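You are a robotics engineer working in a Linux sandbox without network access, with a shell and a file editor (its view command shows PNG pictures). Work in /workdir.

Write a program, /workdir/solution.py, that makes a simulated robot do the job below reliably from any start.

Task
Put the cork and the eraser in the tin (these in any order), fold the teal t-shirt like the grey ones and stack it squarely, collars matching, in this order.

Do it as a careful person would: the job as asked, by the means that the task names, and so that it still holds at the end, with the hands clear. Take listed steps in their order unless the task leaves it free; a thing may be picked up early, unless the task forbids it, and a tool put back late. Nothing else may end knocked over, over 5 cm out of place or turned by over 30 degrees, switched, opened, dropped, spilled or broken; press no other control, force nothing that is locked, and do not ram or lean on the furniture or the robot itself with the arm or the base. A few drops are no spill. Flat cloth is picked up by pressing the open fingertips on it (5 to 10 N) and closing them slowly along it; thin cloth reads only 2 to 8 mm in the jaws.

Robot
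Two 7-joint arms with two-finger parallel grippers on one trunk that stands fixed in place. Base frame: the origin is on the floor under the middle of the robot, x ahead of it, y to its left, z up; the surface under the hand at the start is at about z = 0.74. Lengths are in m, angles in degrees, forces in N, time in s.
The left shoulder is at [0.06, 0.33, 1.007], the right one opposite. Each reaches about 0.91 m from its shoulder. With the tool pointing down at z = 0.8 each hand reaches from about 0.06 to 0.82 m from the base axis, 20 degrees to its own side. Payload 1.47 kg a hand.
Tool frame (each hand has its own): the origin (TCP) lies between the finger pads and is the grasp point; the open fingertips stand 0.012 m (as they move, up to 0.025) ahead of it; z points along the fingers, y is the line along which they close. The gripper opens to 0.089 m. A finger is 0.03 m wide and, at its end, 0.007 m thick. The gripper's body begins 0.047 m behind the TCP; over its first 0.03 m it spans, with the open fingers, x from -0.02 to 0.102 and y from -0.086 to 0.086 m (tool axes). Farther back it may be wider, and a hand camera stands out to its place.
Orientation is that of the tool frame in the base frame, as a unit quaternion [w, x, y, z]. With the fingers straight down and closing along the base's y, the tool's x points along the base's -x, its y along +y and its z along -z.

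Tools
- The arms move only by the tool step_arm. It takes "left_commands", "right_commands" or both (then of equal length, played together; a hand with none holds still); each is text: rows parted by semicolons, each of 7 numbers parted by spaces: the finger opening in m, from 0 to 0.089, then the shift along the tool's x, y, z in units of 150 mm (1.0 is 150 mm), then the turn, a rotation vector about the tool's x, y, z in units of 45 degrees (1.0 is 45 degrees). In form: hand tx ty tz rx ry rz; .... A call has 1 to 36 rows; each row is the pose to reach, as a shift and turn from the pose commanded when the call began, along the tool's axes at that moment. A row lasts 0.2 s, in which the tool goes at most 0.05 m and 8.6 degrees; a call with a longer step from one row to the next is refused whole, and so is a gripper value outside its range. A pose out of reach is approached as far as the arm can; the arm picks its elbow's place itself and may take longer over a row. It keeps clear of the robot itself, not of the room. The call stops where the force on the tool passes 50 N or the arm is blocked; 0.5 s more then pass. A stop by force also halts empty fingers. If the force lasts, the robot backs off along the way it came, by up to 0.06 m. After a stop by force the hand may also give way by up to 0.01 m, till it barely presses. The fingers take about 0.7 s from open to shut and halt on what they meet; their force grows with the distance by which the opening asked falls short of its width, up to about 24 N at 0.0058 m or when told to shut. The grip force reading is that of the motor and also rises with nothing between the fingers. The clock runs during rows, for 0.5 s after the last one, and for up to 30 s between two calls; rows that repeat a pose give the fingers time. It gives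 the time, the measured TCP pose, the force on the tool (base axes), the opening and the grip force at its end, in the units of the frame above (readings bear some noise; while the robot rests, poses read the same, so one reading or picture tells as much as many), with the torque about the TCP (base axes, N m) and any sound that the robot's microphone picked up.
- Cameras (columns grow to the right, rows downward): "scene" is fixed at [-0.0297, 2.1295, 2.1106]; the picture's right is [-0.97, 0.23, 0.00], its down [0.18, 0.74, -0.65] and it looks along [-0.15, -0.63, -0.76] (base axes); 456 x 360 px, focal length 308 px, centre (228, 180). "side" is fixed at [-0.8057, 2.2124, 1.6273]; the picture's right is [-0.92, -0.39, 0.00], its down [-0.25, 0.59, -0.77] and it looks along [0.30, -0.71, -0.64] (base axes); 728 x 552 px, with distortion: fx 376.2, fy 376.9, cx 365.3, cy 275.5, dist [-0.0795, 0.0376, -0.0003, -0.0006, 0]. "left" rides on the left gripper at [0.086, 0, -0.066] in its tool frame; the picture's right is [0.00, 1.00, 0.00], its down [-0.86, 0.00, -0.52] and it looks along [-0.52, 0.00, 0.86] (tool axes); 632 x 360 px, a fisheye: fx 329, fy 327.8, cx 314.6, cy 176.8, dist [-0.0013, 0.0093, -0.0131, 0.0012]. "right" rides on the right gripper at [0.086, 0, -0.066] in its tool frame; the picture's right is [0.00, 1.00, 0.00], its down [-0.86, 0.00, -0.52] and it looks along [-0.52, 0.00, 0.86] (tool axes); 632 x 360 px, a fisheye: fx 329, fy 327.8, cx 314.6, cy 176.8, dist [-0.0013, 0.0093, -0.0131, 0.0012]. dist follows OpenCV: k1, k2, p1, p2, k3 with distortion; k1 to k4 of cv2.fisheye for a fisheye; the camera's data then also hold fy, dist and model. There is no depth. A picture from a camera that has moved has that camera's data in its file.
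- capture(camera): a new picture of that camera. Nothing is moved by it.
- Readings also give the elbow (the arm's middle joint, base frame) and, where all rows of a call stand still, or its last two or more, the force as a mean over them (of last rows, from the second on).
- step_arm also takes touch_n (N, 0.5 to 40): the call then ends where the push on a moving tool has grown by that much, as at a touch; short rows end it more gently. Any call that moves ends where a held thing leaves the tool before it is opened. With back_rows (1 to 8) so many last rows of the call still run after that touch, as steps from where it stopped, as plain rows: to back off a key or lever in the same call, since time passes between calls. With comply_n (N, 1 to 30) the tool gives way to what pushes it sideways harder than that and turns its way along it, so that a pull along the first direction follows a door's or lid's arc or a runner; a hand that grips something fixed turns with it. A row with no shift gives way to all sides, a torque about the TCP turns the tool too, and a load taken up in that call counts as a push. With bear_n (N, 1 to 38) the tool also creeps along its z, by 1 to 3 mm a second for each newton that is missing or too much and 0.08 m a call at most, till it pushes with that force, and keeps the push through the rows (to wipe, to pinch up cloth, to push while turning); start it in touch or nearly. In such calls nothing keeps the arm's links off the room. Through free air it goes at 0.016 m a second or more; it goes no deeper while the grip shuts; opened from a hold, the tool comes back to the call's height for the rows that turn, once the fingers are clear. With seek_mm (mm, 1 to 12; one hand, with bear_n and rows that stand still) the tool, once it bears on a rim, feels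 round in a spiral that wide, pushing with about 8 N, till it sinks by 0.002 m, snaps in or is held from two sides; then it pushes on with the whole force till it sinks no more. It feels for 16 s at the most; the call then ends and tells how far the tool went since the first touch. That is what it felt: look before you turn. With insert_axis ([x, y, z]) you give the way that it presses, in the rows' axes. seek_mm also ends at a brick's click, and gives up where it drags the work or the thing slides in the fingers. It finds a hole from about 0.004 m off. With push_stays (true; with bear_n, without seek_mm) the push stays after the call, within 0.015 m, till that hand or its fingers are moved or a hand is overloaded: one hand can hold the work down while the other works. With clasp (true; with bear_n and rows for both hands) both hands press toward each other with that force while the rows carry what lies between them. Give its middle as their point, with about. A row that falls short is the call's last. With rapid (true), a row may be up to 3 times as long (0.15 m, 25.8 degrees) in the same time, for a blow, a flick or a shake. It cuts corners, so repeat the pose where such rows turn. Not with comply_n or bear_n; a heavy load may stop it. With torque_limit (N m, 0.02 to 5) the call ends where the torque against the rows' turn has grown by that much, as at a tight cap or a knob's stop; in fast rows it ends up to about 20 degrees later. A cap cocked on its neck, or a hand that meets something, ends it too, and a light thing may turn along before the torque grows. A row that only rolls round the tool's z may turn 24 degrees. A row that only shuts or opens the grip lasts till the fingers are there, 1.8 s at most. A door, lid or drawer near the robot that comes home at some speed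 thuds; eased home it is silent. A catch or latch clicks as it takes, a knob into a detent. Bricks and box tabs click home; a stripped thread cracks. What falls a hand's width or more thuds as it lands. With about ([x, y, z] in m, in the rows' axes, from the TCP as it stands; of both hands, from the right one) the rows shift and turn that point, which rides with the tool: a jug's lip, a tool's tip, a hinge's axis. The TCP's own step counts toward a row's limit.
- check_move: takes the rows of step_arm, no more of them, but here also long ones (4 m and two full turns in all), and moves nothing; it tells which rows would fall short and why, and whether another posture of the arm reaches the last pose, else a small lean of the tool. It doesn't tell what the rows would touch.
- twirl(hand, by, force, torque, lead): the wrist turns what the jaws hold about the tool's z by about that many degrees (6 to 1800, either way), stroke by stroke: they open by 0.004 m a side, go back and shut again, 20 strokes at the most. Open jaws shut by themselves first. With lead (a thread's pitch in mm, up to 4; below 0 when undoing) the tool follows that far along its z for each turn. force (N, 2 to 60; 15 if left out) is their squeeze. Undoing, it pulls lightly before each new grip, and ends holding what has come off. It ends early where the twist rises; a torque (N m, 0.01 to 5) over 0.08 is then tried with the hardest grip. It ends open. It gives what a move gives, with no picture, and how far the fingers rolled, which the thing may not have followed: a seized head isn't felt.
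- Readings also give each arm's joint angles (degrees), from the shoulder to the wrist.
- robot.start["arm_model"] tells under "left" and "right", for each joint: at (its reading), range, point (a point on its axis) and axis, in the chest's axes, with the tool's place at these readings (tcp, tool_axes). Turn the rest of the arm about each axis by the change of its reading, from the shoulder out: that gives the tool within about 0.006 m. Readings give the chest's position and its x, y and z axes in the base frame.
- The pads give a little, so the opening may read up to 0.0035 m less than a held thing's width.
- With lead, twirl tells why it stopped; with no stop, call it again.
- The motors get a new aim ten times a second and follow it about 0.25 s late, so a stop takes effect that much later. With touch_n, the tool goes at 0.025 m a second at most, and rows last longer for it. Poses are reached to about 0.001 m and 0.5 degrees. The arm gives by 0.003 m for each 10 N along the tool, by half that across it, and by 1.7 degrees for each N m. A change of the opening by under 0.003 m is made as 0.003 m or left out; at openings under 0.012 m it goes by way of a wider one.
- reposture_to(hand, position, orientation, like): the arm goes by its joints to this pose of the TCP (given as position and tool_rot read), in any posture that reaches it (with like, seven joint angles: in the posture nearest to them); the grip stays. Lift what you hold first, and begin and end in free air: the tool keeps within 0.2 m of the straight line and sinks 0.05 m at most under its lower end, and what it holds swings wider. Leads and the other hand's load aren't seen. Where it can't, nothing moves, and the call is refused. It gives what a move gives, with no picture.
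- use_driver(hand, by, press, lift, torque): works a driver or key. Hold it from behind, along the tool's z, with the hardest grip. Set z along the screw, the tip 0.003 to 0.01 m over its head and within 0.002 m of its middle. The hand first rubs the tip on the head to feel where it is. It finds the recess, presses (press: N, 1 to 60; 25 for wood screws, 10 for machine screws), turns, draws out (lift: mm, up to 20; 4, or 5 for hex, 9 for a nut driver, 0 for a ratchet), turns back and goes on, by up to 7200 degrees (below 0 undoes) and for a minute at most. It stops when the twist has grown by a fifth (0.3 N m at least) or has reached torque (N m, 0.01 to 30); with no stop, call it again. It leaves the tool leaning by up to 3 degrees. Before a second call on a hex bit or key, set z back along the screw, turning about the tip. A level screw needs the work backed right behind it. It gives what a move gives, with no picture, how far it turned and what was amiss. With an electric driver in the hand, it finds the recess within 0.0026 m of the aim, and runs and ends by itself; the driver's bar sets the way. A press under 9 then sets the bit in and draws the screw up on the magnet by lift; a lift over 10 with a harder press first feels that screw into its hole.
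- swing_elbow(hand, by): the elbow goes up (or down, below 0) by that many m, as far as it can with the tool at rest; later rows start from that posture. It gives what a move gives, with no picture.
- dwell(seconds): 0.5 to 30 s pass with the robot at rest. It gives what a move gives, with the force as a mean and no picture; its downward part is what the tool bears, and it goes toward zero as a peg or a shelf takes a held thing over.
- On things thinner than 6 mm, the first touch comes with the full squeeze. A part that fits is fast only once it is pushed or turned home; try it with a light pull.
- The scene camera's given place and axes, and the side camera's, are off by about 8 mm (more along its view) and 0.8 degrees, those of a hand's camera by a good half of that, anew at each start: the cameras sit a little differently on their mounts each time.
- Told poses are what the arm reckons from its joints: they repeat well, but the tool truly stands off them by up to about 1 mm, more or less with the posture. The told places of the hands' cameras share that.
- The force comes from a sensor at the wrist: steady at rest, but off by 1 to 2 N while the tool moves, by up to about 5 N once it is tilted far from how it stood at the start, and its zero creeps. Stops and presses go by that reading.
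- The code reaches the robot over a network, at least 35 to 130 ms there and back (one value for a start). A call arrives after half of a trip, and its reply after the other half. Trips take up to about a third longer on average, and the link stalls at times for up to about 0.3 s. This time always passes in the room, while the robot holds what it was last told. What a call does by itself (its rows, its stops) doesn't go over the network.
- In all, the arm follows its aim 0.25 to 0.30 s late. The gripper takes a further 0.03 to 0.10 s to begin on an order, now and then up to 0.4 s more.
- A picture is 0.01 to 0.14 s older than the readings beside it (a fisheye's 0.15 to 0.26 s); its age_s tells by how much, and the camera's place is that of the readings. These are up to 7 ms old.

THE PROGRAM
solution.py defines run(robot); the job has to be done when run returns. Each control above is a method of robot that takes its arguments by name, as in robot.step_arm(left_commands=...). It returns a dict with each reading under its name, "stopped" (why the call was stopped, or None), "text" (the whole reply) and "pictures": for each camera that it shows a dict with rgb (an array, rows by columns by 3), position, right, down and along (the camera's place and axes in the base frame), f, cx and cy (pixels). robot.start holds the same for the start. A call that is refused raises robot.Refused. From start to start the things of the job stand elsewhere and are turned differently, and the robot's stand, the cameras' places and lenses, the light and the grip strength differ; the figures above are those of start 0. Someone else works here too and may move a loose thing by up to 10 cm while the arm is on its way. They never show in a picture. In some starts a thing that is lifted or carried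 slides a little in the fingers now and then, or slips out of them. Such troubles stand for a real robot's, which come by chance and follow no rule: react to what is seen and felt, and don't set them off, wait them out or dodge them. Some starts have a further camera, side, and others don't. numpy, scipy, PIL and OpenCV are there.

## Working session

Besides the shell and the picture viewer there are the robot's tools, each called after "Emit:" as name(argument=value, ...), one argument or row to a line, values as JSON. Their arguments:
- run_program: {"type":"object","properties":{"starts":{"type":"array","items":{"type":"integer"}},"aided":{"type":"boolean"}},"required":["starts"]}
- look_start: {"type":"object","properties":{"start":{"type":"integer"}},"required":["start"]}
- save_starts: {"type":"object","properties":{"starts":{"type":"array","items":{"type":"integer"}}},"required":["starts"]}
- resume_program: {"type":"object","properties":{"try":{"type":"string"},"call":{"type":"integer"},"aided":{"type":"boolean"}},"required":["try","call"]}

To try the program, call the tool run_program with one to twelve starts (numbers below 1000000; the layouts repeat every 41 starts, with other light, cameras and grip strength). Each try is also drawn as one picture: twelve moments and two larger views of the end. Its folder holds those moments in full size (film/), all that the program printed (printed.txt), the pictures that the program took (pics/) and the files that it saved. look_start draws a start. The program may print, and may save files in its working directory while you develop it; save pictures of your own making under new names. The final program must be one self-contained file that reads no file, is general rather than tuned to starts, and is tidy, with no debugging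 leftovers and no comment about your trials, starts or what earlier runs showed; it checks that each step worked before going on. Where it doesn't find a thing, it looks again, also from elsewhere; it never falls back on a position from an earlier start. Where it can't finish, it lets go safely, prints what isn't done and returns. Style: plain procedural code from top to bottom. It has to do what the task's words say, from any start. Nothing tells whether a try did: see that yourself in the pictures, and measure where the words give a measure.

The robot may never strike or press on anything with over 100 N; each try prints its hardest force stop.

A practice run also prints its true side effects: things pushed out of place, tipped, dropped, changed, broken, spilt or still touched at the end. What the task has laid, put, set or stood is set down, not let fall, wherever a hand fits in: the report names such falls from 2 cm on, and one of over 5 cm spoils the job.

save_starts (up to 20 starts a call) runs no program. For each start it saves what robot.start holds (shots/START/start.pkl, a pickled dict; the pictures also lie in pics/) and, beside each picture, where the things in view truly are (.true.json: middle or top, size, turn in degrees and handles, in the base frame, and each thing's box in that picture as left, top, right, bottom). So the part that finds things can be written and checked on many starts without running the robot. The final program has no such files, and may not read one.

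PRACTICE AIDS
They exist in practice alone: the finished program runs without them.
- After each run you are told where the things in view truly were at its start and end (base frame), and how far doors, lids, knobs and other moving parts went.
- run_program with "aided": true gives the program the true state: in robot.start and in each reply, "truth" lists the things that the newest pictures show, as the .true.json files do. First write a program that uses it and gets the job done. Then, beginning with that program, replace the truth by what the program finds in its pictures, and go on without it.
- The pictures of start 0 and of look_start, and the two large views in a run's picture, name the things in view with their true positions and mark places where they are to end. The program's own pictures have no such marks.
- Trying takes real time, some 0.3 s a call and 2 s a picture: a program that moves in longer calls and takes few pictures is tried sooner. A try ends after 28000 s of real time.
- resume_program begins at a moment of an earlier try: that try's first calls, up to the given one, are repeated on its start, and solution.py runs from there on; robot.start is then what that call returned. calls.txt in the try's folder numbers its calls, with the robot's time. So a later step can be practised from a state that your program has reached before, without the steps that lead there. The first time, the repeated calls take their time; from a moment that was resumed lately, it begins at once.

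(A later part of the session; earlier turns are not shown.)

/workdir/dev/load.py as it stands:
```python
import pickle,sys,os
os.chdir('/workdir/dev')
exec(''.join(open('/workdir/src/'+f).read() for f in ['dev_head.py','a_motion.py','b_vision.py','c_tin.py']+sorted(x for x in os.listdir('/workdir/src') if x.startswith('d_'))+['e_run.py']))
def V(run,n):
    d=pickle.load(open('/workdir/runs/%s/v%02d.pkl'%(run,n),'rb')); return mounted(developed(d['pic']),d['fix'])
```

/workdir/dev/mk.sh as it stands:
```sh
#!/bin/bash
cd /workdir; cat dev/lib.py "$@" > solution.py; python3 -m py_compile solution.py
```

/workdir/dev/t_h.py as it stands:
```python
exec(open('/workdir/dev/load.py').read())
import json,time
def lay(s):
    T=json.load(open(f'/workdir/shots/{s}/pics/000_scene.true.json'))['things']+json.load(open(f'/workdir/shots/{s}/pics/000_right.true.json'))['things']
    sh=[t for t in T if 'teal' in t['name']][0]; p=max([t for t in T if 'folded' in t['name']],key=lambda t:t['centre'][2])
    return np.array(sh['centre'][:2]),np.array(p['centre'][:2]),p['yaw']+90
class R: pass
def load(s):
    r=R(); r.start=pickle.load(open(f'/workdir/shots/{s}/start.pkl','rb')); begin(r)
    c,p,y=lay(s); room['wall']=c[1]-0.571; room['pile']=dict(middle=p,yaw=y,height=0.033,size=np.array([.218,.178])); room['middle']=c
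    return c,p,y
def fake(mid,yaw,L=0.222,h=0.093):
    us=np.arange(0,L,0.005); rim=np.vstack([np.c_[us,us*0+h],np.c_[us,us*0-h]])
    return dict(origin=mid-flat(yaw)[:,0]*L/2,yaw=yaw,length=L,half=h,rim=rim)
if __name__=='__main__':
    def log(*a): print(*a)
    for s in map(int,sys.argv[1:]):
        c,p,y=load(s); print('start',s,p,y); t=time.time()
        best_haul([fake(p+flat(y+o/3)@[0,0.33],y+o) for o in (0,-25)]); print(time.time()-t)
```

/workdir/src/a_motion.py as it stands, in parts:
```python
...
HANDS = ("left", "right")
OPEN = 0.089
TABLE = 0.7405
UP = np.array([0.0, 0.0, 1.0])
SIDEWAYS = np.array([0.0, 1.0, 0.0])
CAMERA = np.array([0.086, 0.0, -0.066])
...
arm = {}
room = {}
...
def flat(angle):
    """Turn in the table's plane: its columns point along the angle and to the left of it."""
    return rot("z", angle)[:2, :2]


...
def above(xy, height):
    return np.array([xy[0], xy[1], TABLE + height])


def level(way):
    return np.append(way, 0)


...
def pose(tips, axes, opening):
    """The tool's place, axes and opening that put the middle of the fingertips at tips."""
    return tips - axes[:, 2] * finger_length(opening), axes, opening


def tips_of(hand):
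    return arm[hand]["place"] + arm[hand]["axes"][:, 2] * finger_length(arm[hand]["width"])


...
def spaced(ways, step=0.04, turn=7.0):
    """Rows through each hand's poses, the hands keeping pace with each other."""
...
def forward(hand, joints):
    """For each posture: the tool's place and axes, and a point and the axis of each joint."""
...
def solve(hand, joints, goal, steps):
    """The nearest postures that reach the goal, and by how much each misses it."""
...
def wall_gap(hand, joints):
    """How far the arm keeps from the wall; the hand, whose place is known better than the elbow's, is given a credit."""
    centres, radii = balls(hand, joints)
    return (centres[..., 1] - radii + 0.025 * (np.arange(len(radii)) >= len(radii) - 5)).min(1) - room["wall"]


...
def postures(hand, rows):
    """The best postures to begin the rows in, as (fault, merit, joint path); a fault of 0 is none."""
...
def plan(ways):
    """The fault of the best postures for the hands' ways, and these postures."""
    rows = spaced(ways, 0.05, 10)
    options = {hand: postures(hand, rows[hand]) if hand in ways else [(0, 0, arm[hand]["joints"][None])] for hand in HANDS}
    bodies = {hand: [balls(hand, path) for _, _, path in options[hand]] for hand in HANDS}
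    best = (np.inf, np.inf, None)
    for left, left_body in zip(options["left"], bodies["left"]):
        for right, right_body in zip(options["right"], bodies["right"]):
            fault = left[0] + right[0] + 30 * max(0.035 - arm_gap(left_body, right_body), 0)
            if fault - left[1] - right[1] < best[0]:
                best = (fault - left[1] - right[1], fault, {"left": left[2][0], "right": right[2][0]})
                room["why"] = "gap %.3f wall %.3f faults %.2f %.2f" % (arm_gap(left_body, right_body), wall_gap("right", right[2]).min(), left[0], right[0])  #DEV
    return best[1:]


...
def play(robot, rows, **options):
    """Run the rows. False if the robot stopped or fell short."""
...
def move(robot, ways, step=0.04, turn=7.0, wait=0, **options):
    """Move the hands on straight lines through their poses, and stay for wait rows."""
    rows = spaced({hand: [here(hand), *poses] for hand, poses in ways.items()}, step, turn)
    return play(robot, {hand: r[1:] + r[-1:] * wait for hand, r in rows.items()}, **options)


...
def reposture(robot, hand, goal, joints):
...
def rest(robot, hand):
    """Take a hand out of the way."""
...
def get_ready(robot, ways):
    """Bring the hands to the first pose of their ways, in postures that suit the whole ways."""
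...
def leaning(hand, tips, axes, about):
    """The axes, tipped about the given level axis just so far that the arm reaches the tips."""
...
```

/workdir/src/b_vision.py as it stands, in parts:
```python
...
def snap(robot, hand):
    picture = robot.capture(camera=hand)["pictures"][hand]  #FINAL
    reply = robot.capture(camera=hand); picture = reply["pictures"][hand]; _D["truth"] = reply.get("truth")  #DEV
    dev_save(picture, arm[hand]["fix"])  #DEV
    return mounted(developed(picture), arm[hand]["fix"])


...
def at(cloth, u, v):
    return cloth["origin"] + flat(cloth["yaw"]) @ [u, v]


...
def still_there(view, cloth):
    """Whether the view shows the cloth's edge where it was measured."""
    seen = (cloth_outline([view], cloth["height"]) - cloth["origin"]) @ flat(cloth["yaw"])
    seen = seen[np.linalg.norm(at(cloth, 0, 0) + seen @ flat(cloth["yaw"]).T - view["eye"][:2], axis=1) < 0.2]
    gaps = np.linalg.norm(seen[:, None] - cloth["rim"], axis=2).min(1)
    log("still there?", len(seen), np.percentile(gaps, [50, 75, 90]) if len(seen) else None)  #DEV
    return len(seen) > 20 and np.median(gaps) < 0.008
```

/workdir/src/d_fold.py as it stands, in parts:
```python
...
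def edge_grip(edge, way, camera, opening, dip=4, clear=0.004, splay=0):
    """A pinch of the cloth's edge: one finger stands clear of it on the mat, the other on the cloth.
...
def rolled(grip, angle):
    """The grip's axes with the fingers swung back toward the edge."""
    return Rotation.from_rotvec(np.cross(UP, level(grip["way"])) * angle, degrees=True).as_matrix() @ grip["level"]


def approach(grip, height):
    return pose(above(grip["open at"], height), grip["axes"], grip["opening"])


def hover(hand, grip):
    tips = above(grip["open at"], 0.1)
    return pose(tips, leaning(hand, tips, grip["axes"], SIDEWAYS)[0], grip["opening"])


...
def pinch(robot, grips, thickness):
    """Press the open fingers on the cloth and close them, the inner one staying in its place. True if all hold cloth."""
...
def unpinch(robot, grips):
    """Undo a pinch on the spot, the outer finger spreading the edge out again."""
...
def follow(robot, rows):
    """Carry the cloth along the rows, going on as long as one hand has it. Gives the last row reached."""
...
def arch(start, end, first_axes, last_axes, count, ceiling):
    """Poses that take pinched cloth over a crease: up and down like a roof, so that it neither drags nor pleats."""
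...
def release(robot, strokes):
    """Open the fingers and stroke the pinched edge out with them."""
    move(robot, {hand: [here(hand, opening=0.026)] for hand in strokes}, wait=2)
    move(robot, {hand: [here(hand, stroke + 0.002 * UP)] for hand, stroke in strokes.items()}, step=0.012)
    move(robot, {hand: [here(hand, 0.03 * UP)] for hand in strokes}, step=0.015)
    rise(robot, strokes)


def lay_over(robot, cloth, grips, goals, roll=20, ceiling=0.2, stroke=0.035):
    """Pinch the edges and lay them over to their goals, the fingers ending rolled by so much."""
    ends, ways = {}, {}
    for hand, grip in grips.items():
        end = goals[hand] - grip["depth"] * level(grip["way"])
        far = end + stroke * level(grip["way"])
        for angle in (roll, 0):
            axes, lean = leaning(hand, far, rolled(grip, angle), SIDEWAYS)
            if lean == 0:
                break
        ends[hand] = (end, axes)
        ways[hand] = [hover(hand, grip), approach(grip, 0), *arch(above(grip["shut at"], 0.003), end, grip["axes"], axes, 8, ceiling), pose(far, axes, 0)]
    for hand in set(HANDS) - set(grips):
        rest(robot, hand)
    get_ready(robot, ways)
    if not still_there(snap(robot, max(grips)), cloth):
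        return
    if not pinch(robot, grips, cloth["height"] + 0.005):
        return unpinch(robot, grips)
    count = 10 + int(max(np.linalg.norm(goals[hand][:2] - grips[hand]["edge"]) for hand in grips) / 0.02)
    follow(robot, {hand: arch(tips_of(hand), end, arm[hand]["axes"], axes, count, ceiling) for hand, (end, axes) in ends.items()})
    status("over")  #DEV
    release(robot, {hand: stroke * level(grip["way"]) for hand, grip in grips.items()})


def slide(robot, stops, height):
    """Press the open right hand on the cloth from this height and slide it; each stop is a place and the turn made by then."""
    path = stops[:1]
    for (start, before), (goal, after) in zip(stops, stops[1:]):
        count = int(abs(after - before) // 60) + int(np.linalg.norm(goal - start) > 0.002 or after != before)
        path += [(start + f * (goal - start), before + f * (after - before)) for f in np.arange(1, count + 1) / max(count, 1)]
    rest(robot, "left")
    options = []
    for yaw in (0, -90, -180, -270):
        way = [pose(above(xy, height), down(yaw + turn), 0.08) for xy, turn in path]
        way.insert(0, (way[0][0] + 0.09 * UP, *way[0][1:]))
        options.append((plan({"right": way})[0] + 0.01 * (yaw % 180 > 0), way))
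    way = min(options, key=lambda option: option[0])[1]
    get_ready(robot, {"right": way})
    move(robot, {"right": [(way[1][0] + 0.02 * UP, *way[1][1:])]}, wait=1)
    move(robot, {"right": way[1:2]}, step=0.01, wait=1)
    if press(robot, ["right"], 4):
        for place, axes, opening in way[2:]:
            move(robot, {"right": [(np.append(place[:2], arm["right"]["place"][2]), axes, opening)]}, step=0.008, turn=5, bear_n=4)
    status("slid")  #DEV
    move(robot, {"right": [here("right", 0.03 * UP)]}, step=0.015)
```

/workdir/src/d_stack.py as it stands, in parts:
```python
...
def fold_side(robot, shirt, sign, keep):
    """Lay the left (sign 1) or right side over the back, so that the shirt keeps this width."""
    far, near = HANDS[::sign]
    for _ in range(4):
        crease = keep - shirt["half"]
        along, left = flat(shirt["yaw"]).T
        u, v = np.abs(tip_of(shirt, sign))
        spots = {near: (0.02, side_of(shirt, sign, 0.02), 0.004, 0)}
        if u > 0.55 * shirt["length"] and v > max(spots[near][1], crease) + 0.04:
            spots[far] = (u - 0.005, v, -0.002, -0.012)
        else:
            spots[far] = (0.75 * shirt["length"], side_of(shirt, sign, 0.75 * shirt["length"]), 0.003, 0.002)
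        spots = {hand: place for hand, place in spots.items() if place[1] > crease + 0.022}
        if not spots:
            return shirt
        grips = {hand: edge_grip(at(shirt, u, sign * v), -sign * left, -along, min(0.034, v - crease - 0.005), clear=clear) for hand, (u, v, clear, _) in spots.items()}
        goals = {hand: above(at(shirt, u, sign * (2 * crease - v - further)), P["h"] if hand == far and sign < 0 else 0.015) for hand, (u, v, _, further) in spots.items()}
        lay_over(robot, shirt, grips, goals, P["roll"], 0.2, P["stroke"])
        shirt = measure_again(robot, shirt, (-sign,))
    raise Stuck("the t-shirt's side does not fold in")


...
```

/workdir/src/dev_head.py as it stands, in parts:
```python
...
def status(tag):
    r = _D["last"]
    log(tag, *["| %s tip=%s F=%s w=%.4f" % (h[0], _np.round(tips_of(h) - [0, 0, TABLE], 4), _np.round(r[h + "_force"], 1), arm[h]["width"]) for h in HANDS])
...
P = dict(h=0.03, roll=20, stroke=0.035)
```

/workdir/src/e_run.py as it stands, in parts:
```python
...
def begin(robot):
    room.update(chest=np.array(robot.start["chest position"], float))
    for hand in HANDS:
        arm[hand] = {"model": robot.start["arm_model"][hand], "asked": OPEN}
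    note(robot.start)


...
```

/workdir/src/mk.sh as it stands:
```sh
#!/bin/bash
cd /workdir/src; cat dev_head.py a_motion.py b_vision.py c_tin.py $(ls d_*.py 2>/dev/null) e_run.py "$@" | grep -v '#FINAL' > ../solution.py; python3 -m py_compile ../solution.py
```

View /workdir/dev/m.jpg

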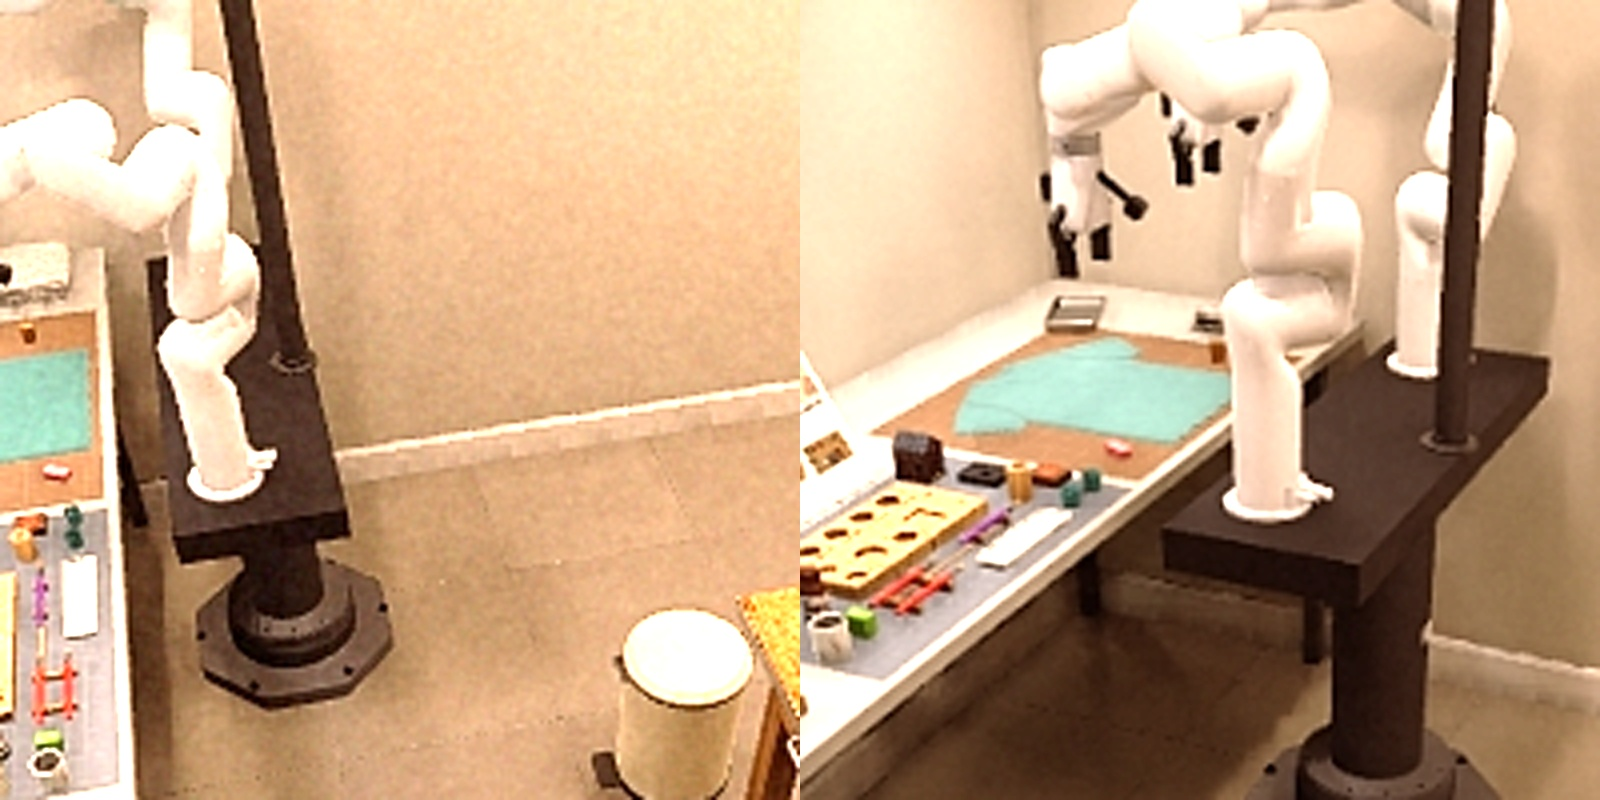

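```bash
cd /workdir/src; python3 - <<'E'
s=open('d_fold.py').read()
a=s.index('def lay_over'); b=s.index('def slide')
s=s[:a]+'''def way_over(hand, grip, goal, roll, tug):
    """The key poses of a fold: the pinched edge drawn out by tug, laid at its goal, and stroked out."""
    way = level(grip["way"])
    start, end = above(grip["shut at"], 0.006) - tug * way, goal - grip["depth"] * way
    for angle in (roll, 0):
        axes, lean = leaning(hand, end + STROKE * way, rolled(grip, angle), SIDEWAYS)
        if lean == 0:
            break
    return (start, leaning(hand, start, grip["axes"], SIDEWAYS)[0] if tug else grip["axes"]), (end, axes)


def fold_ways(grips, goals, roll, ceiling, tug):
    ways = {}
    for hand, grip in grips.items():
        (start, first), (end, last) = way_over(hand, grip, goals[hand], roll, tug)
        far = end + STROKE * level(grip["way"])
        ways[hand] = [hover(hand, grip), approach(grip, 0), pose(start, first, 0), *arch(start, end, first, last, 8, ceiling), pose(far, last, 0), pose(far + 0.09 * UP, last, 0)]
    return ways


def lay_over(robot, cloth, grips, goals, roll=20, ceiling=0.2, tug=0.0):
    """Pinch the edges and lay them over to their goals, the fingers ending rolled by so much."""
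    for hand in set(HANDS) - set(grips):
        rest(robot, hand)
    get_ready(robot, fold_ways(grips, goals, roll, ceiling, tug))
    if not still_there(snap(robot, max(grips)), cloth):
        return
    if not pinch(robot, grips, cloth["height"] + 0.005):
        return unpinch(robot, grips)
    keys = {hand: way_over(hand, grip, goals[hand], roll, tug) for hand, grip in grips.items()}
    if tug:
        move(robot, {hand: [pose(*start, 0)] for hand, (start, _) in keys.items()}, step=0.008, turn=3)
    count = 10 + int(max(np.linalg.norm(end[0] - start[0]) for start, end in keys.values()) / 0.017)
    follow(robot, {hand: arch(tips_of(hand), end, arm[hand]["axes"], axes, count, ceiling) for hand, (_, (end, axes)) in keys.items()})
    status("over")  #DEV
    release(robot, {hand: STROKE * level(grip["way"]) for hand, grip in grips.items()})


'''+s[b:]
open('d_fold.py','w').write(s)
s=open('a_motion.py').read()
s=s.replace('TABLE = 0.7405\n','TABLE = 0.7405\nSTROKE = 0.035\n')
open('a_motion.py','w').write(s)
s=open('d_stack.py').read()
s=s.replace('''P["h"] if hand == far and sign < 0 else 0.015) for''','''0.03 if hand == far and sign < 0 else 0.017) for''').replace('''goals, P["roll"], 0.2, P["stroke"])''','goals)')
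open('d_stack.py','w').write(s)
E
cat > ../dev/t_c.py <<'E'
exec(open('/workdir/dev/t_h.py').read().split("if __name__")[0])
def log(*a): pass
seen=set()
for s in range(41):
    c,p,y=load(s); key=tuple(np.round(c,2))
    if key in seen: continue
    seen.add(key)
    if s==0: print(arm['right']['model']['range'])
    for yaw in (-3,3):
      for tug in (0,0.04,0.06):
        hem=min(c[0]-0.232,0.719-0.446); full=0.446
        strip=dict(origin=np.array([hem,c[1]-0.003]),yaw=yaw)
        along,left=flat(yaw).T; grips={};goals={}
        for hand,sign in zip(HANDS,(1,-1)):
            u=0.436
            grips[hand]=edge_grip(at(strip,u,sign*0.068),-along,sign*left,0.04,3,0.004,8)
            goals[hand]=above(at(strip,0.895*full-u+tug,sign*0.068),0.026)
        ways=fold_ways(grips,goals,15,0.11,tug); f,j=plan(ways)
        rows=spaced(ways,0.05,10); o=postures('right',rows['right'])[0][2]; lim=np.array(arm['right']['model']['range'])
        print(s,key,yaw,tug,'%.2f'%f,room['why'],np.round(np.minimum(o-lim[:,0],lim[:,1]-o).min(0)))
E
cd ..; python3 dev/t_c.py
```

```text
[[-175.0, 175.0], [-116.0, 118.0], [-175.0, 175.0], [-3.0, 181.0], [-175.0, 175.0], [-95.0, 178.0], [-175.0, 175.0]]
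0 (0.52, 0.02) -3 0 0.00 gap 0.094 wall 0.056 faults 0.00 0.00 [131.  62. 131.  12. 159. 101.   8.]
0 (0.52, 0.02) -3 0.04 0.00 gap 0.094 wall 0.075 faults 0.00 0.00 [139.  57. 127.  15. 149. 101.  10.]
0 (0.52, 0.02) -3 0.06 0.00 gap 0.094 wall 0.088 faults 0.00 0.00 [146.  54. 122.  17. 143. 101.   8.]
0 (0.52, 0.02) 3 0 0.00 gap 0.094 wall 0.047 faults 0.00 0.00 [129.  54. 136.  11. 160.  99.  19.]
0 (0.52, 0.02) 3 0.04 0.00 gap 0.094 wall 0.061 faults 0.00 0.00 [132.  54. 150.  16. 143. 100.  11.]
0 (0.52, 0.02) 3 0.06 0.00 gap 0.094 wall 0.067 faults 0.00 0.00 [132.  54. 159.  18. 141. 101.  10.]
1 (0.52, 0.07) -3 0 0.73 gap 0.091 wall 0.047 faults 0.73 0.00 [148.  52.  82.  21. 149. 103.  17.]
1 (0.52, 0.07) -3 0.04 0.90 gap 0.068 wall 0.111 faults 0.02 0.89 [  1.  46.  65.  28. 110.  96.  56.]
1 (0.52, 0.07) -3 0.06 0.27 gap 0.084 wall 0.111 faults 0.00 0.27 [  6.  45.  67.  30. 109.  96.  59.]
1 (0.52, 0.07) 3 0 0.67 gap 0.094 wall 0.056 faults 0.67 0.00 [143.  39.  82.  19. 147. 101.  19.]
1 (0.52, 0.07) 3 0.04 0.94 gap 0.065 wall 0.111 faults 0.10 0.84 [  1.  36.  64.  28. 109.  96.  64.]
1 (0.52, 0.07) 3 0.06 0.19 gap 0.063 wall 0.111 faults 0.00 0.19 [  6.  36.  66.  29. 108.  96.  66.]
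4 (0.47, 0.07) -3 0 1.19 gap 0.094 wall 0.046 faults 1.19 0.00 [154.  59.  86.  20. 145. 106.  27.]
4 (0.47, 0.07) -3 0.04 0.59 gap 0.091 wall 0.048 faults 0.59 0.00 [146.  56.  83.  20. 149. 103.  13.]
4 (0.47, 0.07) -3 0.06 1.51 gap 0.071 wall 0.111 faults 0.24 1.28 [ -2.  46.  64.  27. 109.  99.  55.]
4 (0.47, 0.07) 3 0 1.06 gap 0.094 wall 0.053 faults 1.06 0.00 [151.  52.  88.  18. 146. 103.  33.]
4 (0.47, 0.07) 3 0.04 2.45 gap 0.094 wall 0.057 faults 0.63 1.82 [141.  53. 123.  21. 130. 105.  -7.]
4 (0.47, 0.07) 3 0.06 1.55 gap 0.069 wall 0.111 faults 0.35 1.20 [ -2.  46.  64.  27. 108.  96.  63.]
6 (0.47, 0.02) -3 0 0.07 gap 0.094 wall 0.042 faults 0.07 0.00 [130.  69. 126.   9. 165. 102.  11.]
6 (0.47, 0.02) -3 0.04 0.00 gap 0.094 wall 0.056 faults 0.00 0.00 [132.  66. 132.  12. 158. 101.   9.]
6 (0.47, 0.02) -3 0.06 0.00 gap 0.094 wall 0.072 faults 0.00 0.00 [139.  61. 123.  13. 161. 101.  16.]
6 (0.47, 0.02) 3 0 0.00 gap 0.094 wall 0.043 faults 0.00 0.00 [132.  63. 127.   8. 160. 100.  25.]
6 (0.47, 0.02) 3 0.04 0.00 gap 0.094 wall 0.057 faults 0.00 0.00 [133.  59. 131.  11. 162.  99.  22.]
6 (0.47, 0.02) 3 0.06 0.00 gap 0.094 wall 0.062 faults 0.00 0.00 [133.  56. 137.  14. 150. 100.  16.]
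7 (0.57, 0.02) -3 0 0.00 gap 0.094 wall 0.056 faults 0.00 0.00 [131.  62. 131.  12. 158. 101.   8.]
7 (0.57, 0.02) -3 0.04 0.00 gap 0.094 wall 0.075 faults 0.00 0.00 [139.  57. 127.  15. 149. 101.   9.]
7 (0.57, 0.02) -3 0.06 0.01 gap 0.094 wall 0.088 faults 0.00 0.01 [146.  55. 123.  17. 143. 101.   8.]
7 (0.57, 0.02) 3 0 0.00 gap 0.094 wall 0.047 faults 0.00 0.00 [129.  54. 136.  11. 159. 100.  18.]
7 (0.57, 0.02) 3 0.04 0.00 gap 0.094 wall 0.061 faults 0.00 0.00 [132.  54. 150.  16. 143. 100.  11.]
7 (0.57, 0.02) 3 0.06 0.00 gap 0.094 wall 0.067 faults 0.00 0.00 [132.  54. 159.  18. 141. 101.  10.]
17 (0.57, 0.07) -3 0 0.73 gap 0.091 wall 0.047 faults 0.73 0.00 [148.  52.  83.  21. 149. 103.  17.]
17 (0.57, 0.07) -3 0.04 0.91 gap 0.068 wall 0.111 faults 0.02 0.90 [  1.  46.  65.  28. 110.  96.  56.]
17 (0.57, 0.07) -3 0.06 0.28 gap 0.084 wall 0.111 faults 0.00 0.28 [  6.  45.  67.  30. 109.  96.  59.]
17 (0.57, 0.07) 3 0 0.66 gap 0.094 wall 0.057 faults 0.66 0.00 [144.  40.  83.  19. 147. 101.  19.]
17 (0.57, 0.07) 3 0.04 0.98 gap 0.066 wall 0.111 faults 0.10 0.88 [  1.  37.  64.  28. 109.  97.  64.]
17 (0.57, 0.07) 3 0.06 0.22 gap 0.063 wall 0.111 faults 0.00 0.22 [  6.  37.  66.  30. 109.  97.  66.]
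19 (0.47, -0.03) -3 0 0.29 gap 0.094 wall 0.100 faults 0.00 0.29 [136.  49.  99.   6. 104. 115.  50.]
19 (0.47, -0.03) -3 0.04 0.00 gap 0.094 wall 0.102 faults 0.00 0.00 [138.  56. 103.   8. 109. 108.  51.]
19 (0.47, -0.03) -3 0.06 0.00 gap 0.094 wall 0.103 faults 0.00 0.00 [138.  59. 104.  10. 113. 105.  51.]
19 (0.47, -0.03) 3 0 0.43 gap 0.094 wall 0.099 faults 0.00 0.43 [135.  49. 101.   5. 101. 110.  52.]
19 (0.47, -0.03) 3 0.04 0.00 gap 0.094 wall 0.113 faults 0.00 0.00 [137.  57. 105.   9. 107. 106.  53.]
19 (0.47, -0.03) 3 0.06 0.00 gap 0.094 wall 0.136 faults 0.00 0.00 [158.  56. 121.   8. 129.  99.  59.]
```

```bash
cd /workdir; cat > dev/t_c2.py <<'E'
exec(open('/workdir/dev/t_h.py').read().split("if __name__")[0])
def log(*a): pass
s=int(sys.argv[1]); tug=float(sys.argv[2]); yaw=float(sys.argv[3])
c,p,y=load(s)
hem=min(c[0]-0.232,0.719-0.446); full=0.446
strip=dict(origin=np.array([hem,c[1]-0.003]),yaw=yaw)
along,left=flat(yaw).T; grips={};goals={}
for hand,sign in zip(HANDS,(1,-1)):
    u=0.436
    grips[hand]=edge_grip(at(strip,u,sign*0.068),-along,sign*left,0.04,3,0.004,8)
    goals[hand]=above(at(strip,0.895*full-u+tug,sign*0.068),0.026)
ways=fold_ways(grips,goals,15,0.11,tug); rows=spaced(ways,0.05,10)
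for h in HANDS:
    for f,m,path in postures(h,rows[h]):
        el=forward(h,path)[2][:,3]
        print(h,'%.2f %.2f'%(f,m),np.round(path[0]),np.round(path[4]),np.round(path[-1]),'J7 %.0f..%.0f'%(path[:,6].min(),path[:,6].max()),'wall %.3f'%wall_gap(h,path).min(),np.round(el[-1],2))
E
python3 dev/t_c2.py 1 0.04 0; python3 dev/t_c2.py 0 0.04 0;  python3 dev/t_c2.py 19 0.04 0 | grep right
```

```text
left 0.06 0.99 [-10.  52.  41.  68. -24.  70. 117.] [ -7.  63.  37.  62. -27.  64. 116.] [  6. -59.  48. 171.  51.  49.  99.] J7 83..120 wall 0.590 [-0.18  0.32  1.19]
left 0.25 1.01 [ -5.  49.  31.  68. -15.  68. 113.] [ -2.  61.  28.  63. -18.  62. 112.] [ 11. -56.  43. 172.  44.  45. 104.] J7 95..114 wall 0.605 [-0.16  0.34  1.2 ]
left 0.37 1.02 [ -2.  48.  26.  68. -11.  68. 111.] [  0.  59.  23.  63. -13.  61. 110.] [ 14. -53.  40. 172.  40.  43. 107.] J7 99..112 wall 0.611 [-0.15  0.35  1.21]
left 0.47 0.99 [ 33.  50. -32.  67.  34.  73.  89.] [ 29.  61. -29.  62.  37.  67.  88.] [ 58. -47. -18. 173. -28.  38. 153.] J7 86..164 wall 0.594 [-0.02  0.49  1.24]
left 0.53 1.03 [  2.  47.  19.  68.  -5.  67. 108.] [  4.  58.  17.  63.  -7.  61. 107.] [ 20. -51.  34. 173.  33.  40. 112.] J7 104..112 wall 0.618 [-0.14  0.37  1.23]
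left 0.53 0.98 [ 36.  51. -38.  67.  39.  75.  87.] [ 32.  62. -34.  61.  42.  69.  86.] [ 61. -47. -22. 173. -33.  40. 156.] J7 84..171 wall 0.591 [-0.01  0.5   1.24]
left 0.62 1.04 [  6.  46.  14.  68.  -1.  67. 106.] [  6.  58.  13.  63.  -2.  61. 105.] [ 23. -49.  29. 173.  27.  38. 116.] J7 105..116 wall 0.619 [-0.13  0.38  1.23]
left 0.60 1.00 [ 30.  48. -26.  67.  29.  71.  91.] [ 27.  60. -23.  62.  32.  65.  90.] [ 55. -46. -13. 174. -24.  37. 150.] J7 88..158 wall 0.597 [-0.03  0.48  1.25]
right 0.90 0.91 [ 48.  64. -53.  52.  54.  79.  97.] [ 47.  72. -50.  52.  58.  68.  94.] [ 174.   41. -110.  151.   48.   39.  115.] J7 90..115 wall 0.111 [-0.11 -0.26  1.24]
right 1.52 0.92 [ 46.  62. -47.  52.  49.  77.  98.] [ 45.  70. -45.  53.  53.  66.  95.] [ 179.   34. -115.  153.   39.   35.  122.] J7 92..122 wall 0.111 [-0.09 -0.28  1.26]
right 2.02 0.98 [ 27.  54.  -4.  54.  11.  68. 111.] [ 27.  62.  -5.  56.  12.  56. 109.] [ 59. -16.   0. 154. -18.  29. 163.] J7 109..183 wall 0.040 [ 0.04 -0.36  1.3 ]
right 2.08 0.99 [ 22.  54.   6.  55.   2.  67. 115.] [ 23.  62.   5.  56.   2.  55. 113.] [ 47. -17.  13. 155. -11.  28. 158.] J7 113..184 wall 0.050 [ 0.03 -0.35  1.3 ]
right 2.13 0.98 [ 18.  55.  14.  55.  -5.  67. 118.] [ 18.  63.  13.  56.  -7.  55. 117.] [ 39. -18.  22. 155.  -5.  27. 154.] J7 116..184 wall 0.058 [ 0.01 -0.34  1.3 ]
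right 2.24 0.96 [ 12.  57.  27.  54. -17.  68. 122.] [ 13.  65.  25.  55. -20.  57. 122.] [ 28. -20.  34. 155.   4.  27. 148.] J7 120..185 wall 0.069 [-0.   -0.33  1.3 ]
right 2.48 0.96 [ 34.  55. -17.  54.  22.  69. 107.] [ 33.  63. -16.  55.  24.  57. 105.] [ 79. -17. -20. 154. -29.  31. 171.] J7 104..182 wall 0.026 [ 0.07 -0.37  1.3 ]
right 2.74 0.94 [  8.  59.  37.  54. -26.  70. 126.] [  9.  67.  34.  55. -29.  59. 126.] [ 23. -21.  39. 155.   8.  28. 144.] J7 124..186 wall 0.055 [-0.01 -0.33  1.3 ]
left 0.00 1.01 [ 13.  49.   8.  62.   2.  69. 108.] [ 13.  52.   8.  68.   2.  61. 107.] [ 38. -35.  17. 168.   5.  30. 138.] J7 107..145 wall 0.622 [-0.05  0.4   1.28]
left 0.00 1.01 [  8.  50.  17.  62.  -5.  69. 112.] [  8.  53.  17.  68.  -5.  61. 111.] [ 30. -36.  27. 168.  16.  31. 130.] J7 110..135 wall 0.627 [-0.07  0.38  1.27]
left 0.00 1.00 [ 20.  49.  -2.  62.  11.  70. 104.] [ 20.  52.  -2.  68.  12.  61. 103.] [ 46. -34.   6. 168.  -6.  30. 146.] J7 102..156 wall 0.616 [-0.03  0.41  1.28]
left 0.00 1.00 [ 22.  49.  -7.  62.  15.  70. 103.] [ 23.  52.  -7.  68.  16.  62. 101.] [ 49. -34.   3. 168. -10.  31. 149.] J7 100..161 wall 0.613 [-0.02  0.42  1.28]
left 0.00 1.00 [ 25.  50. -11.  62.  18.  71. 101.] [ 25.  52. -11.  67.  19.  62.  99.] [ 52. -34.  -0. 168. -13.  31. 151.] J7 99..165 wall 0.611 [-0.01  0.42  1.28]
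left 0.00 0.99 [  4.  52.  25.  62. -12.  70. 115.] [  4.  54.  24.  68. -13.  61. 115.] [ 22. -39.  36. 167.  27.  33. 123.] J7 113..126 wall 0.631 [-0.09  0.36  1.26]
left 0.00 0.99 [  2.  52.  29.  62. -15.  70. 116.] [  1.  55.  28.  68. -16.  62. 117.] [ 18. -41.  41. 166.  33.  35. 118.] J7 111..121 wall 0.629 [-0.11  0.35  1.25]
left 0.00 0.97 [ -3.  55.  39.  61. -24.  72. 120.] [ -4.  58.  38.  67. -26.  64. 121.] [  8. -48.  52. 165.  46.  41. 109.] J7 102..125 wall 0.615 [-0.14  0.32  1.23]
right 0.00 1.00 [ 12.  54.  16.  56.  -5.  72. 114.] [ 12.  54.  16.  67.  -6.  59. 114.] [ 37. -28.  21. 163.   3.  28. 143.] J7 113..162 wall 0.072 [-0.03 -0.37  1.29]
right 0.00 0.98 [  7.  56.  28.  55. -15.  73. 118.] [  5.  56.  28.  66. -17.  60. 119.] [ 26. -30.  33. 162.  16.  29. 134.] J7 117..147 wall 0.092 [-0.05 -0.35  1.28]
right 0.00 0.96 [  2.  58.  38.  55. -24.  74. 122.] [ -0.  59.  37.  66. -27.  62. 124.] [ 14. -36.  48. 161.  32.  33. 122.] J7 117..130 wall 0.079 [-0.09 -0.33  1.27]
right 0.20 1.01 [ 17.  53.   7.  56.   3.  72. 111.] [ 17.  53.   7.  67.   2.  59. 110.] [ 42. -27.  15. 163.  -2.  28. 147.] J7 109..169 wall 0.064 [-0.01 -0.38  1.29]
right 1.00 1.00 [ 22.  53.  -3.  55.  12.  72. 107.] [ 23.  53.  -3.  67.  12.  59. 106.] [ 50. -26.   6. 163. -10.  29. 153.] J7 105..175 wall 0.052 [ 0.   -0.39  1.29]
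right 1.25 0.99 [ 25.  53.  -7.  55.  15.  73. 106.] [ 26.  53.  -7.  67.  16.  60. 104.] [ 53. -26.   2. 163. -13.  29. 155.] J7 104..177 wall 0.047 [ 0.01 -0.39  1.29]
right 1.64 0.99 [ 28.  54. -15.  55.  21.  74. 103.] [ 30.  54. -14.  66.  22.  61. 101.] [ 59. -26.  -5. 162. -19.  30. 159.] J7 101..180 wall 0.039 [ 0.02 -0.4   1.29]
right 1.68 0.93 [ 43.  63. -52.  53.  54.  84.  93.] [ 48.  65. -52.  64.  57.  73.  88.] [ 180.   47. -119.  159.   51.   42.  109.] J7 87..109 wall 0.161 [-0.14 -0.29  1.23]
right 0.00 1.01 [-10.  47.  41.  78. -22.  65. 121.] [-10.  51.  39.  82. -25.  57. 122.] [ 15. -60.  51. 170.  49.  49. 111.] J7 95..123 wall 0.108 [-0.18 -0.35  1.18]
right 0.22 1.03 [ -3.  43.  30.  78. -13.  64. 116.] [ -3.  47.  29.  83. -15.  55. 117.] [ 21. -55.  45. 171.  42.  45. 117.] J7 104..118 wall 0.126 [-0.16 -0.37  1.21]
right 0.34 1.04 [  0.  42.  25.  78.  -9.  63. 114.] [  1.  46.  24.  83. -10.  55. 114.] [ 24. -53.  41. 171.  36.  42. 120.] J7 108..121 wall 0.113 [-0.14 -0.38  1.22]
right 0.45 1.05 [  4.  41.  19.  78.  -4.  63. 111.] [  5.  45.  18.  83.  -5.  54. 111.] [ 29. -50.  36. 172.  30.  40. 125.] J7 110..127 wall 0.098 [-0.13 -0.4   1.23]
right 0.58 1.06 [ 11.  40.  10.  78.   3.  63. 107.] [ 11.  44.   9.  83.   3.  54. 107.] [ 36. -47.  26. 173.  18.  37. 133.] J7 106..136 wall 0.076 [-0.1  -0.42  1.24]
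right 0.61 1.05 [ 14.  40.   5.  78.   6.  63. 106.] [ 14.  43.   5.  83.   6.  54. 105.] [ 40. -46.  22. 173.  13.  36. 137.] J7 104..141 wall 0.066 [-0.09 -0.43  1.24]
right 0.63 1.05 [ 23.  40.  -7.  78.  15.  64. 101.] [23. 44. -7. 83. 16. 55. 99.] [ 49. -44.   9. 173.  -3.  36. 147.] J7 98..152 wall 0.041 [-0.06 -0.45  1.25]
right 0.64 1.05 [ 19.  39.  -2.  78.  11.  63. 103.] [ 19.  43.  -1.  83.  12.  55. 102.] [ 45. -45.  15. 173.   4.  36. 143.] J7 101..147 wall 0.052 [-0.07 -0.44  1.25]
```

```bash
cd /workdir/src; cat > x6.py <<'E'
def run(robot):
    begin(robot); room["wall"] = -0.5
    for cy, hem in ((0.07, 0.273), (-0.03, 0.238), (0.02, 0.273)):
        strip = dict(origin=np.array([hem, cy - 0.003]), yaw=0); along, left = flat(0).T; grips = {}; goals = {}
        for hand, sign in zip(HANDS, (1, -1)):
            grips[hand] = edge_grip(at(strip, 0.436, sign * 0.068), -along, sign * left, 0.04, 3, 0.004, 8)
            goals[hand] = above(at(strip, 0.895 * 0.446 - 0.436 + 0.04, sign * 0.068), 0.026)
        ways = {h: [(p + 0.04 * UP, a, o) for p, a, o in w] for h, w in fold_ways(grips, goals, 15, 0.11, 0.04).items()}
        rows = spaced(ways, 0.03, 7)
        opts = postures("right", rows["right"])
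        pick = min(opts, key=lambda o: abs(o[2][0, 4] + 10))[2][0]
        get_ready(robot, {h: w for h, w in ways.items()})
        reposture(robot, "right", ways["right"][0], pick)
        model = {h: arm[h]["joints"][None] for h in HANDS}
        n = len(rows["left"])
        for a in range(0, n, 5):
            play(robot, {h: rows[h][a:a + 5] for h in HANDS})
            for h in HANDS:
                for r in rows[h][a:a + 5]: model[h] = solve(h, model[h], r, 3)[0]
            log(a, *["| %s %s %s" % (h[0], np.round(arm[h]["joints"]), np.round(model[h][0])) for h in HANDS], "wall %.3f" % wall_gap("right", arm["right"]["joints"][None])[0])
E
./mk.sh x6.py
```

```text
(no output)
```

Emit:
run_program(
  starts=[19],
)

```text
start 19: the program ran to its end; ended at 63 s after 30 calls; force stops 0; side effects: none; picture: runs/034_start19/film.png
truly, at the start (base frame, m): cork middle [0.479, -0.307, 0.757], turned -143.0 degrees; tin top [0.665, -0.447, 0.744], turned -74.0 degrees; eraser middle [0.447, 0.236, 0.748], turned -69.0 degrees; teal t-shirt middle [0.471, -0.03, 0.742], its own corners (two of the hem, then the upper outer ends) [[0.24, -0.196, 0.742], [0.239, 0.137, 0.742], [0.586, 0.223, 0.743], [0.586, -0.282, 0.743]], the middle of its top edge [0.674, -0.03, 0.742], 100% lying open; folded grey t-shirt middle [0.4, -0.467, 0.771], turned -82.0 degrees; folded grey t-shirt middle [0.412, -0.456, 0.75], turned -84.0 degrees; tin middle [0.665, -0.447, 0.75], turned -74.0 degrees; palette middle [0.343, 0.333, 0.749], turned -90.0 degrees; thimble cup middle [0.27, 0.331, 0.753], turned -90.0 degrees; model cradle middle [0.436, 0.36, 0.747], turned -90.0 degrees; wooden painting handle middle [0.348, 0.403, 0.768], turned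 -90.0 degrees
truly, at the end (base frame, m): cork middle [0.479, -0.307, 0.757], turned -143.0 degrees; tin top [0.665, -0.447, 0.744], turned -74.0 degrees; eraser middle [0.447, 0.236, 0.748], turned -69.0 degrees; teal t-shirt middle [0.471, -0.03, 0.742], its own corners (two of the hem, then the upper outer ends) [[0.24, -0.196, 0.742], [0.239, 0.137, 0.742], [0.586, 0.223, 0.743], [0.586, -0.282, 0.743]], the middle of its top edge [0.674, -0.03, 0.742], 100% lying open; thimble cup middle [0.27, 0.331, 0.753], turned -90.0 degrees; palette middle [0.343, 0.333, 0.749], turned -90.0 degrees; thimble cup middle [0.27, 0.393, 0.753], turned -90.0 degrees; wooden painting handle middle [0.348, 0.403, 0.768], turned -90.0 degrees; model cradle middle [0.436, 0.36, 0.747], turned -90.0 degrees; coal store middle [0.532, 0.39, 0.774], turned -90.0 degrees
```

```bash
cd /workdir; cut -c1-260 runs/034_start19/log.txt
```

```text
   0.0 plan ['left', 'right'] 0.04 gap 0.094 wall 0.044 faults 0.04 0.00
  15.0 0 | l [-10.  56.  38.  71. -25.  63. 117.] [ -9.  56.  38.  71. -25.  63. 117.] | r [ 18.  64.  15.  47.  -5.  69. 117.] [ 18.  64.  16.  47.  -6.  69. 117.] wall 0.110
  16.8 5 | l [-13.  45.  41.  79. -21.  66. 117.] [-14.  45.  41.  79. -22.  65. 118.] | r [ 17.  43.  15.  74.  -6.  56. 120.] [ 16.  44.  16.  74.  -7.  56. 120.] wall 0.110
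  18.8 10 | l [-28.  21.  51. 106. -10.  59. 117.] [-28.  21.  52. 107. -10.  58. 117.] | r [ 17.  21.  17. 100.  -2.  52. 124.] [ 15.  21.  20. 100.  -4.  51. 124.] wall 0.093
  20.4 15 | l [-31. -21.  54. 141.  30.  46.  92.] [-33. -21.  56. 140.  31.  47.  92.] | r [ 20.   0.  21. 130.  -1.  37. 131.] [ 17.   0.  24. 130.  -1.  37. 131.] wall 0.078
  22.1 20 | l [-11. -34.  53. 162.  49.  34.  89.] [-13. -36.  55. 162.  51.  35.  88.] | r [ 24.  -6.  27. 149.  -8.  22. 147.] [ 21.  -6.  30. 149.  -7.  22. 146.] wall 0.083
  24.3 25 | l [ 23. -46.  32. 175.  32.  33. 114.] [  6. -55.  52. 172.  55.  44.  98.] | r [ 31. -15.  30. 156.  -4.  23. 153.] [ 29. -16.  32. 156.  -2.  23. 152.] wall 0.074
  25.4 30 | l [ 20. -56.  28. 168.  26.  49. 114.] [  4. -64.  42. 167.  44.  58. 100.] | r [ 35. -24.  26. 152.   3.  36. 147.] [ 33. -24.  27. 152.   4.  36. 146.] wall 0.042
  25.4 plan ['left', 'right'] 0.85 gap 0.094 wall 0.019 faults 0.00 0.85
  33.7 0 | l [ 19.  49.   7.  73.   4.  58. 111.] [ 18.  49.   7.  73.   3.  58. 112.] | r [ -2.  47.  28.  81. -14.  56. 116.] [ -3.  48.  29.  81. -15.  56. 117.] wall 0.045
  35.5 5 | l [ 20.  34.   7.  84.   5.  61. 114.] [ 19.  34.   8.  84.   4.  61. 114.] | r [ -5.  32.  31.  92.  -9.  60. 116.] [ -8.  33.  34.  92. -10.  60. 117.] wall 0.037
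  37.3 10 | l [ 22.  10.   9. 112.   6.  53. 117.] [ 21.  10.  11. 112.   6.  53. 118.] | r [-11.   6.  36. 119.   4.  52. 113.] [-16.   6.  41. 119.   4.  52. 113.] wall 0.045
  39.1 15 | l [ 28. -11.  15. 143.   5.  36. 128.] [ 26. -11.  17. 143.   5.  36. 128.] | r [ -4. -24.  40. 150.  27.  40. 104.] [ -7. -25.  42. 149.  29.  41. 103.] wall 0.076
  40.9 20 | l [ 29. -16.  27. 160.   0.  19. 145.] [ 28. -16.  28. 160.   1.  19. 144.] | r [ 10. -33.  47. 168.  40.  26. 109.] [  8. -34.  49. 168.  43.  27. 107.] wall 0.076
  43.0 25 | l [ 39. -32.  27. 162.   7.  32. 147.] [ 39. -32.  26. 162.   7.  33. 147.] | r [ 30. -51.  32. 171.  26.  42. 127.] [ 20. -57.  44. 170.  41.  48. 116.] wall -0.014
  43.8 30 | l [ 40. -36.  25. 159.   8.  40. 146.] [ 40. -36.  25. 159.   7.  39. 146.] | r [ 30. -55.  30. 168.  24.  49. 127.] [ 19. -61.  40. 167.  37.  54. 117.] wall -0.026
  43.8 plan ['left', 'right'] 0.00 gap 0.094 wall 0.047 faults 0.00 0.00
  52.9 0 | l [ 14.  53.   8.  65.   3.  62. 107.] [ 15.  53.   6.  65.   4.  62. 107.] | r [ 11.  58.  19.  60.  -8.  64. 115.] [ 10.  58.  20.  60.  -9.  65. 115.] wall 0.096
  54.7 5 | l [ 14.  37.   8.  80.   4.  64. 108.] [ 15.  37.   7.  79.   5.  64. 108.] | r [  8.  39.  20.  79.  -6.  62. 117.] [  7.  40.  22.  78.  -7.  62. 117.] wall 0.079
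  56.5 10 | l [ 15.  12.  10. 110.   6.  55. 112.] [ 16.  12.   9. 110.   7.  55. 111.] | r [  6.  14.  23. 108.   0.  53. 118.] [  3.  15.  27. 108.  -1.  53. 119.] wall 0.065
  58.2 15 | l [ 20. -12.  14. 144.   8.  36. 118.] [ 21. -11.  13. 143.   7.  36. 118.] | r [ 10.  -9.  28. 140.   8.  35. 121.] [  6.  -9.  32. 140.   9.  36. 121.] wall 0.064
  59.8 20 | l [ 23. -18.  24. 163.   8.  19. 128.] [ 25. -18.  22. 163.   7.  18. 129.] | r [ 14. -15.  36. 159.   9.  18. 132.] [ 11. -15.  40. 159.  12.  18. 130.] wall 0.076
  61.7 25 | l [ 32. -38.  24. 167.  14.  33. 131.] [ 33. -37.  22. 167.  11.  33. 133.] | r [ 26. -32.  33. 162.  17.  32. 133.] [ 24. -33.  36. 162.  20.  32. 131.] wall 0.037
  62.7 30 | l [ 31. -42.  23. 164.  13.  41. 131.] [ 33. -41.  21. 164.  11.  40. 132.] | r [ 26. -36.  31. 159.  17.  39. 132.] [ 24. -37.  33. 159.  19.  39. 130.] wall 0.023
```

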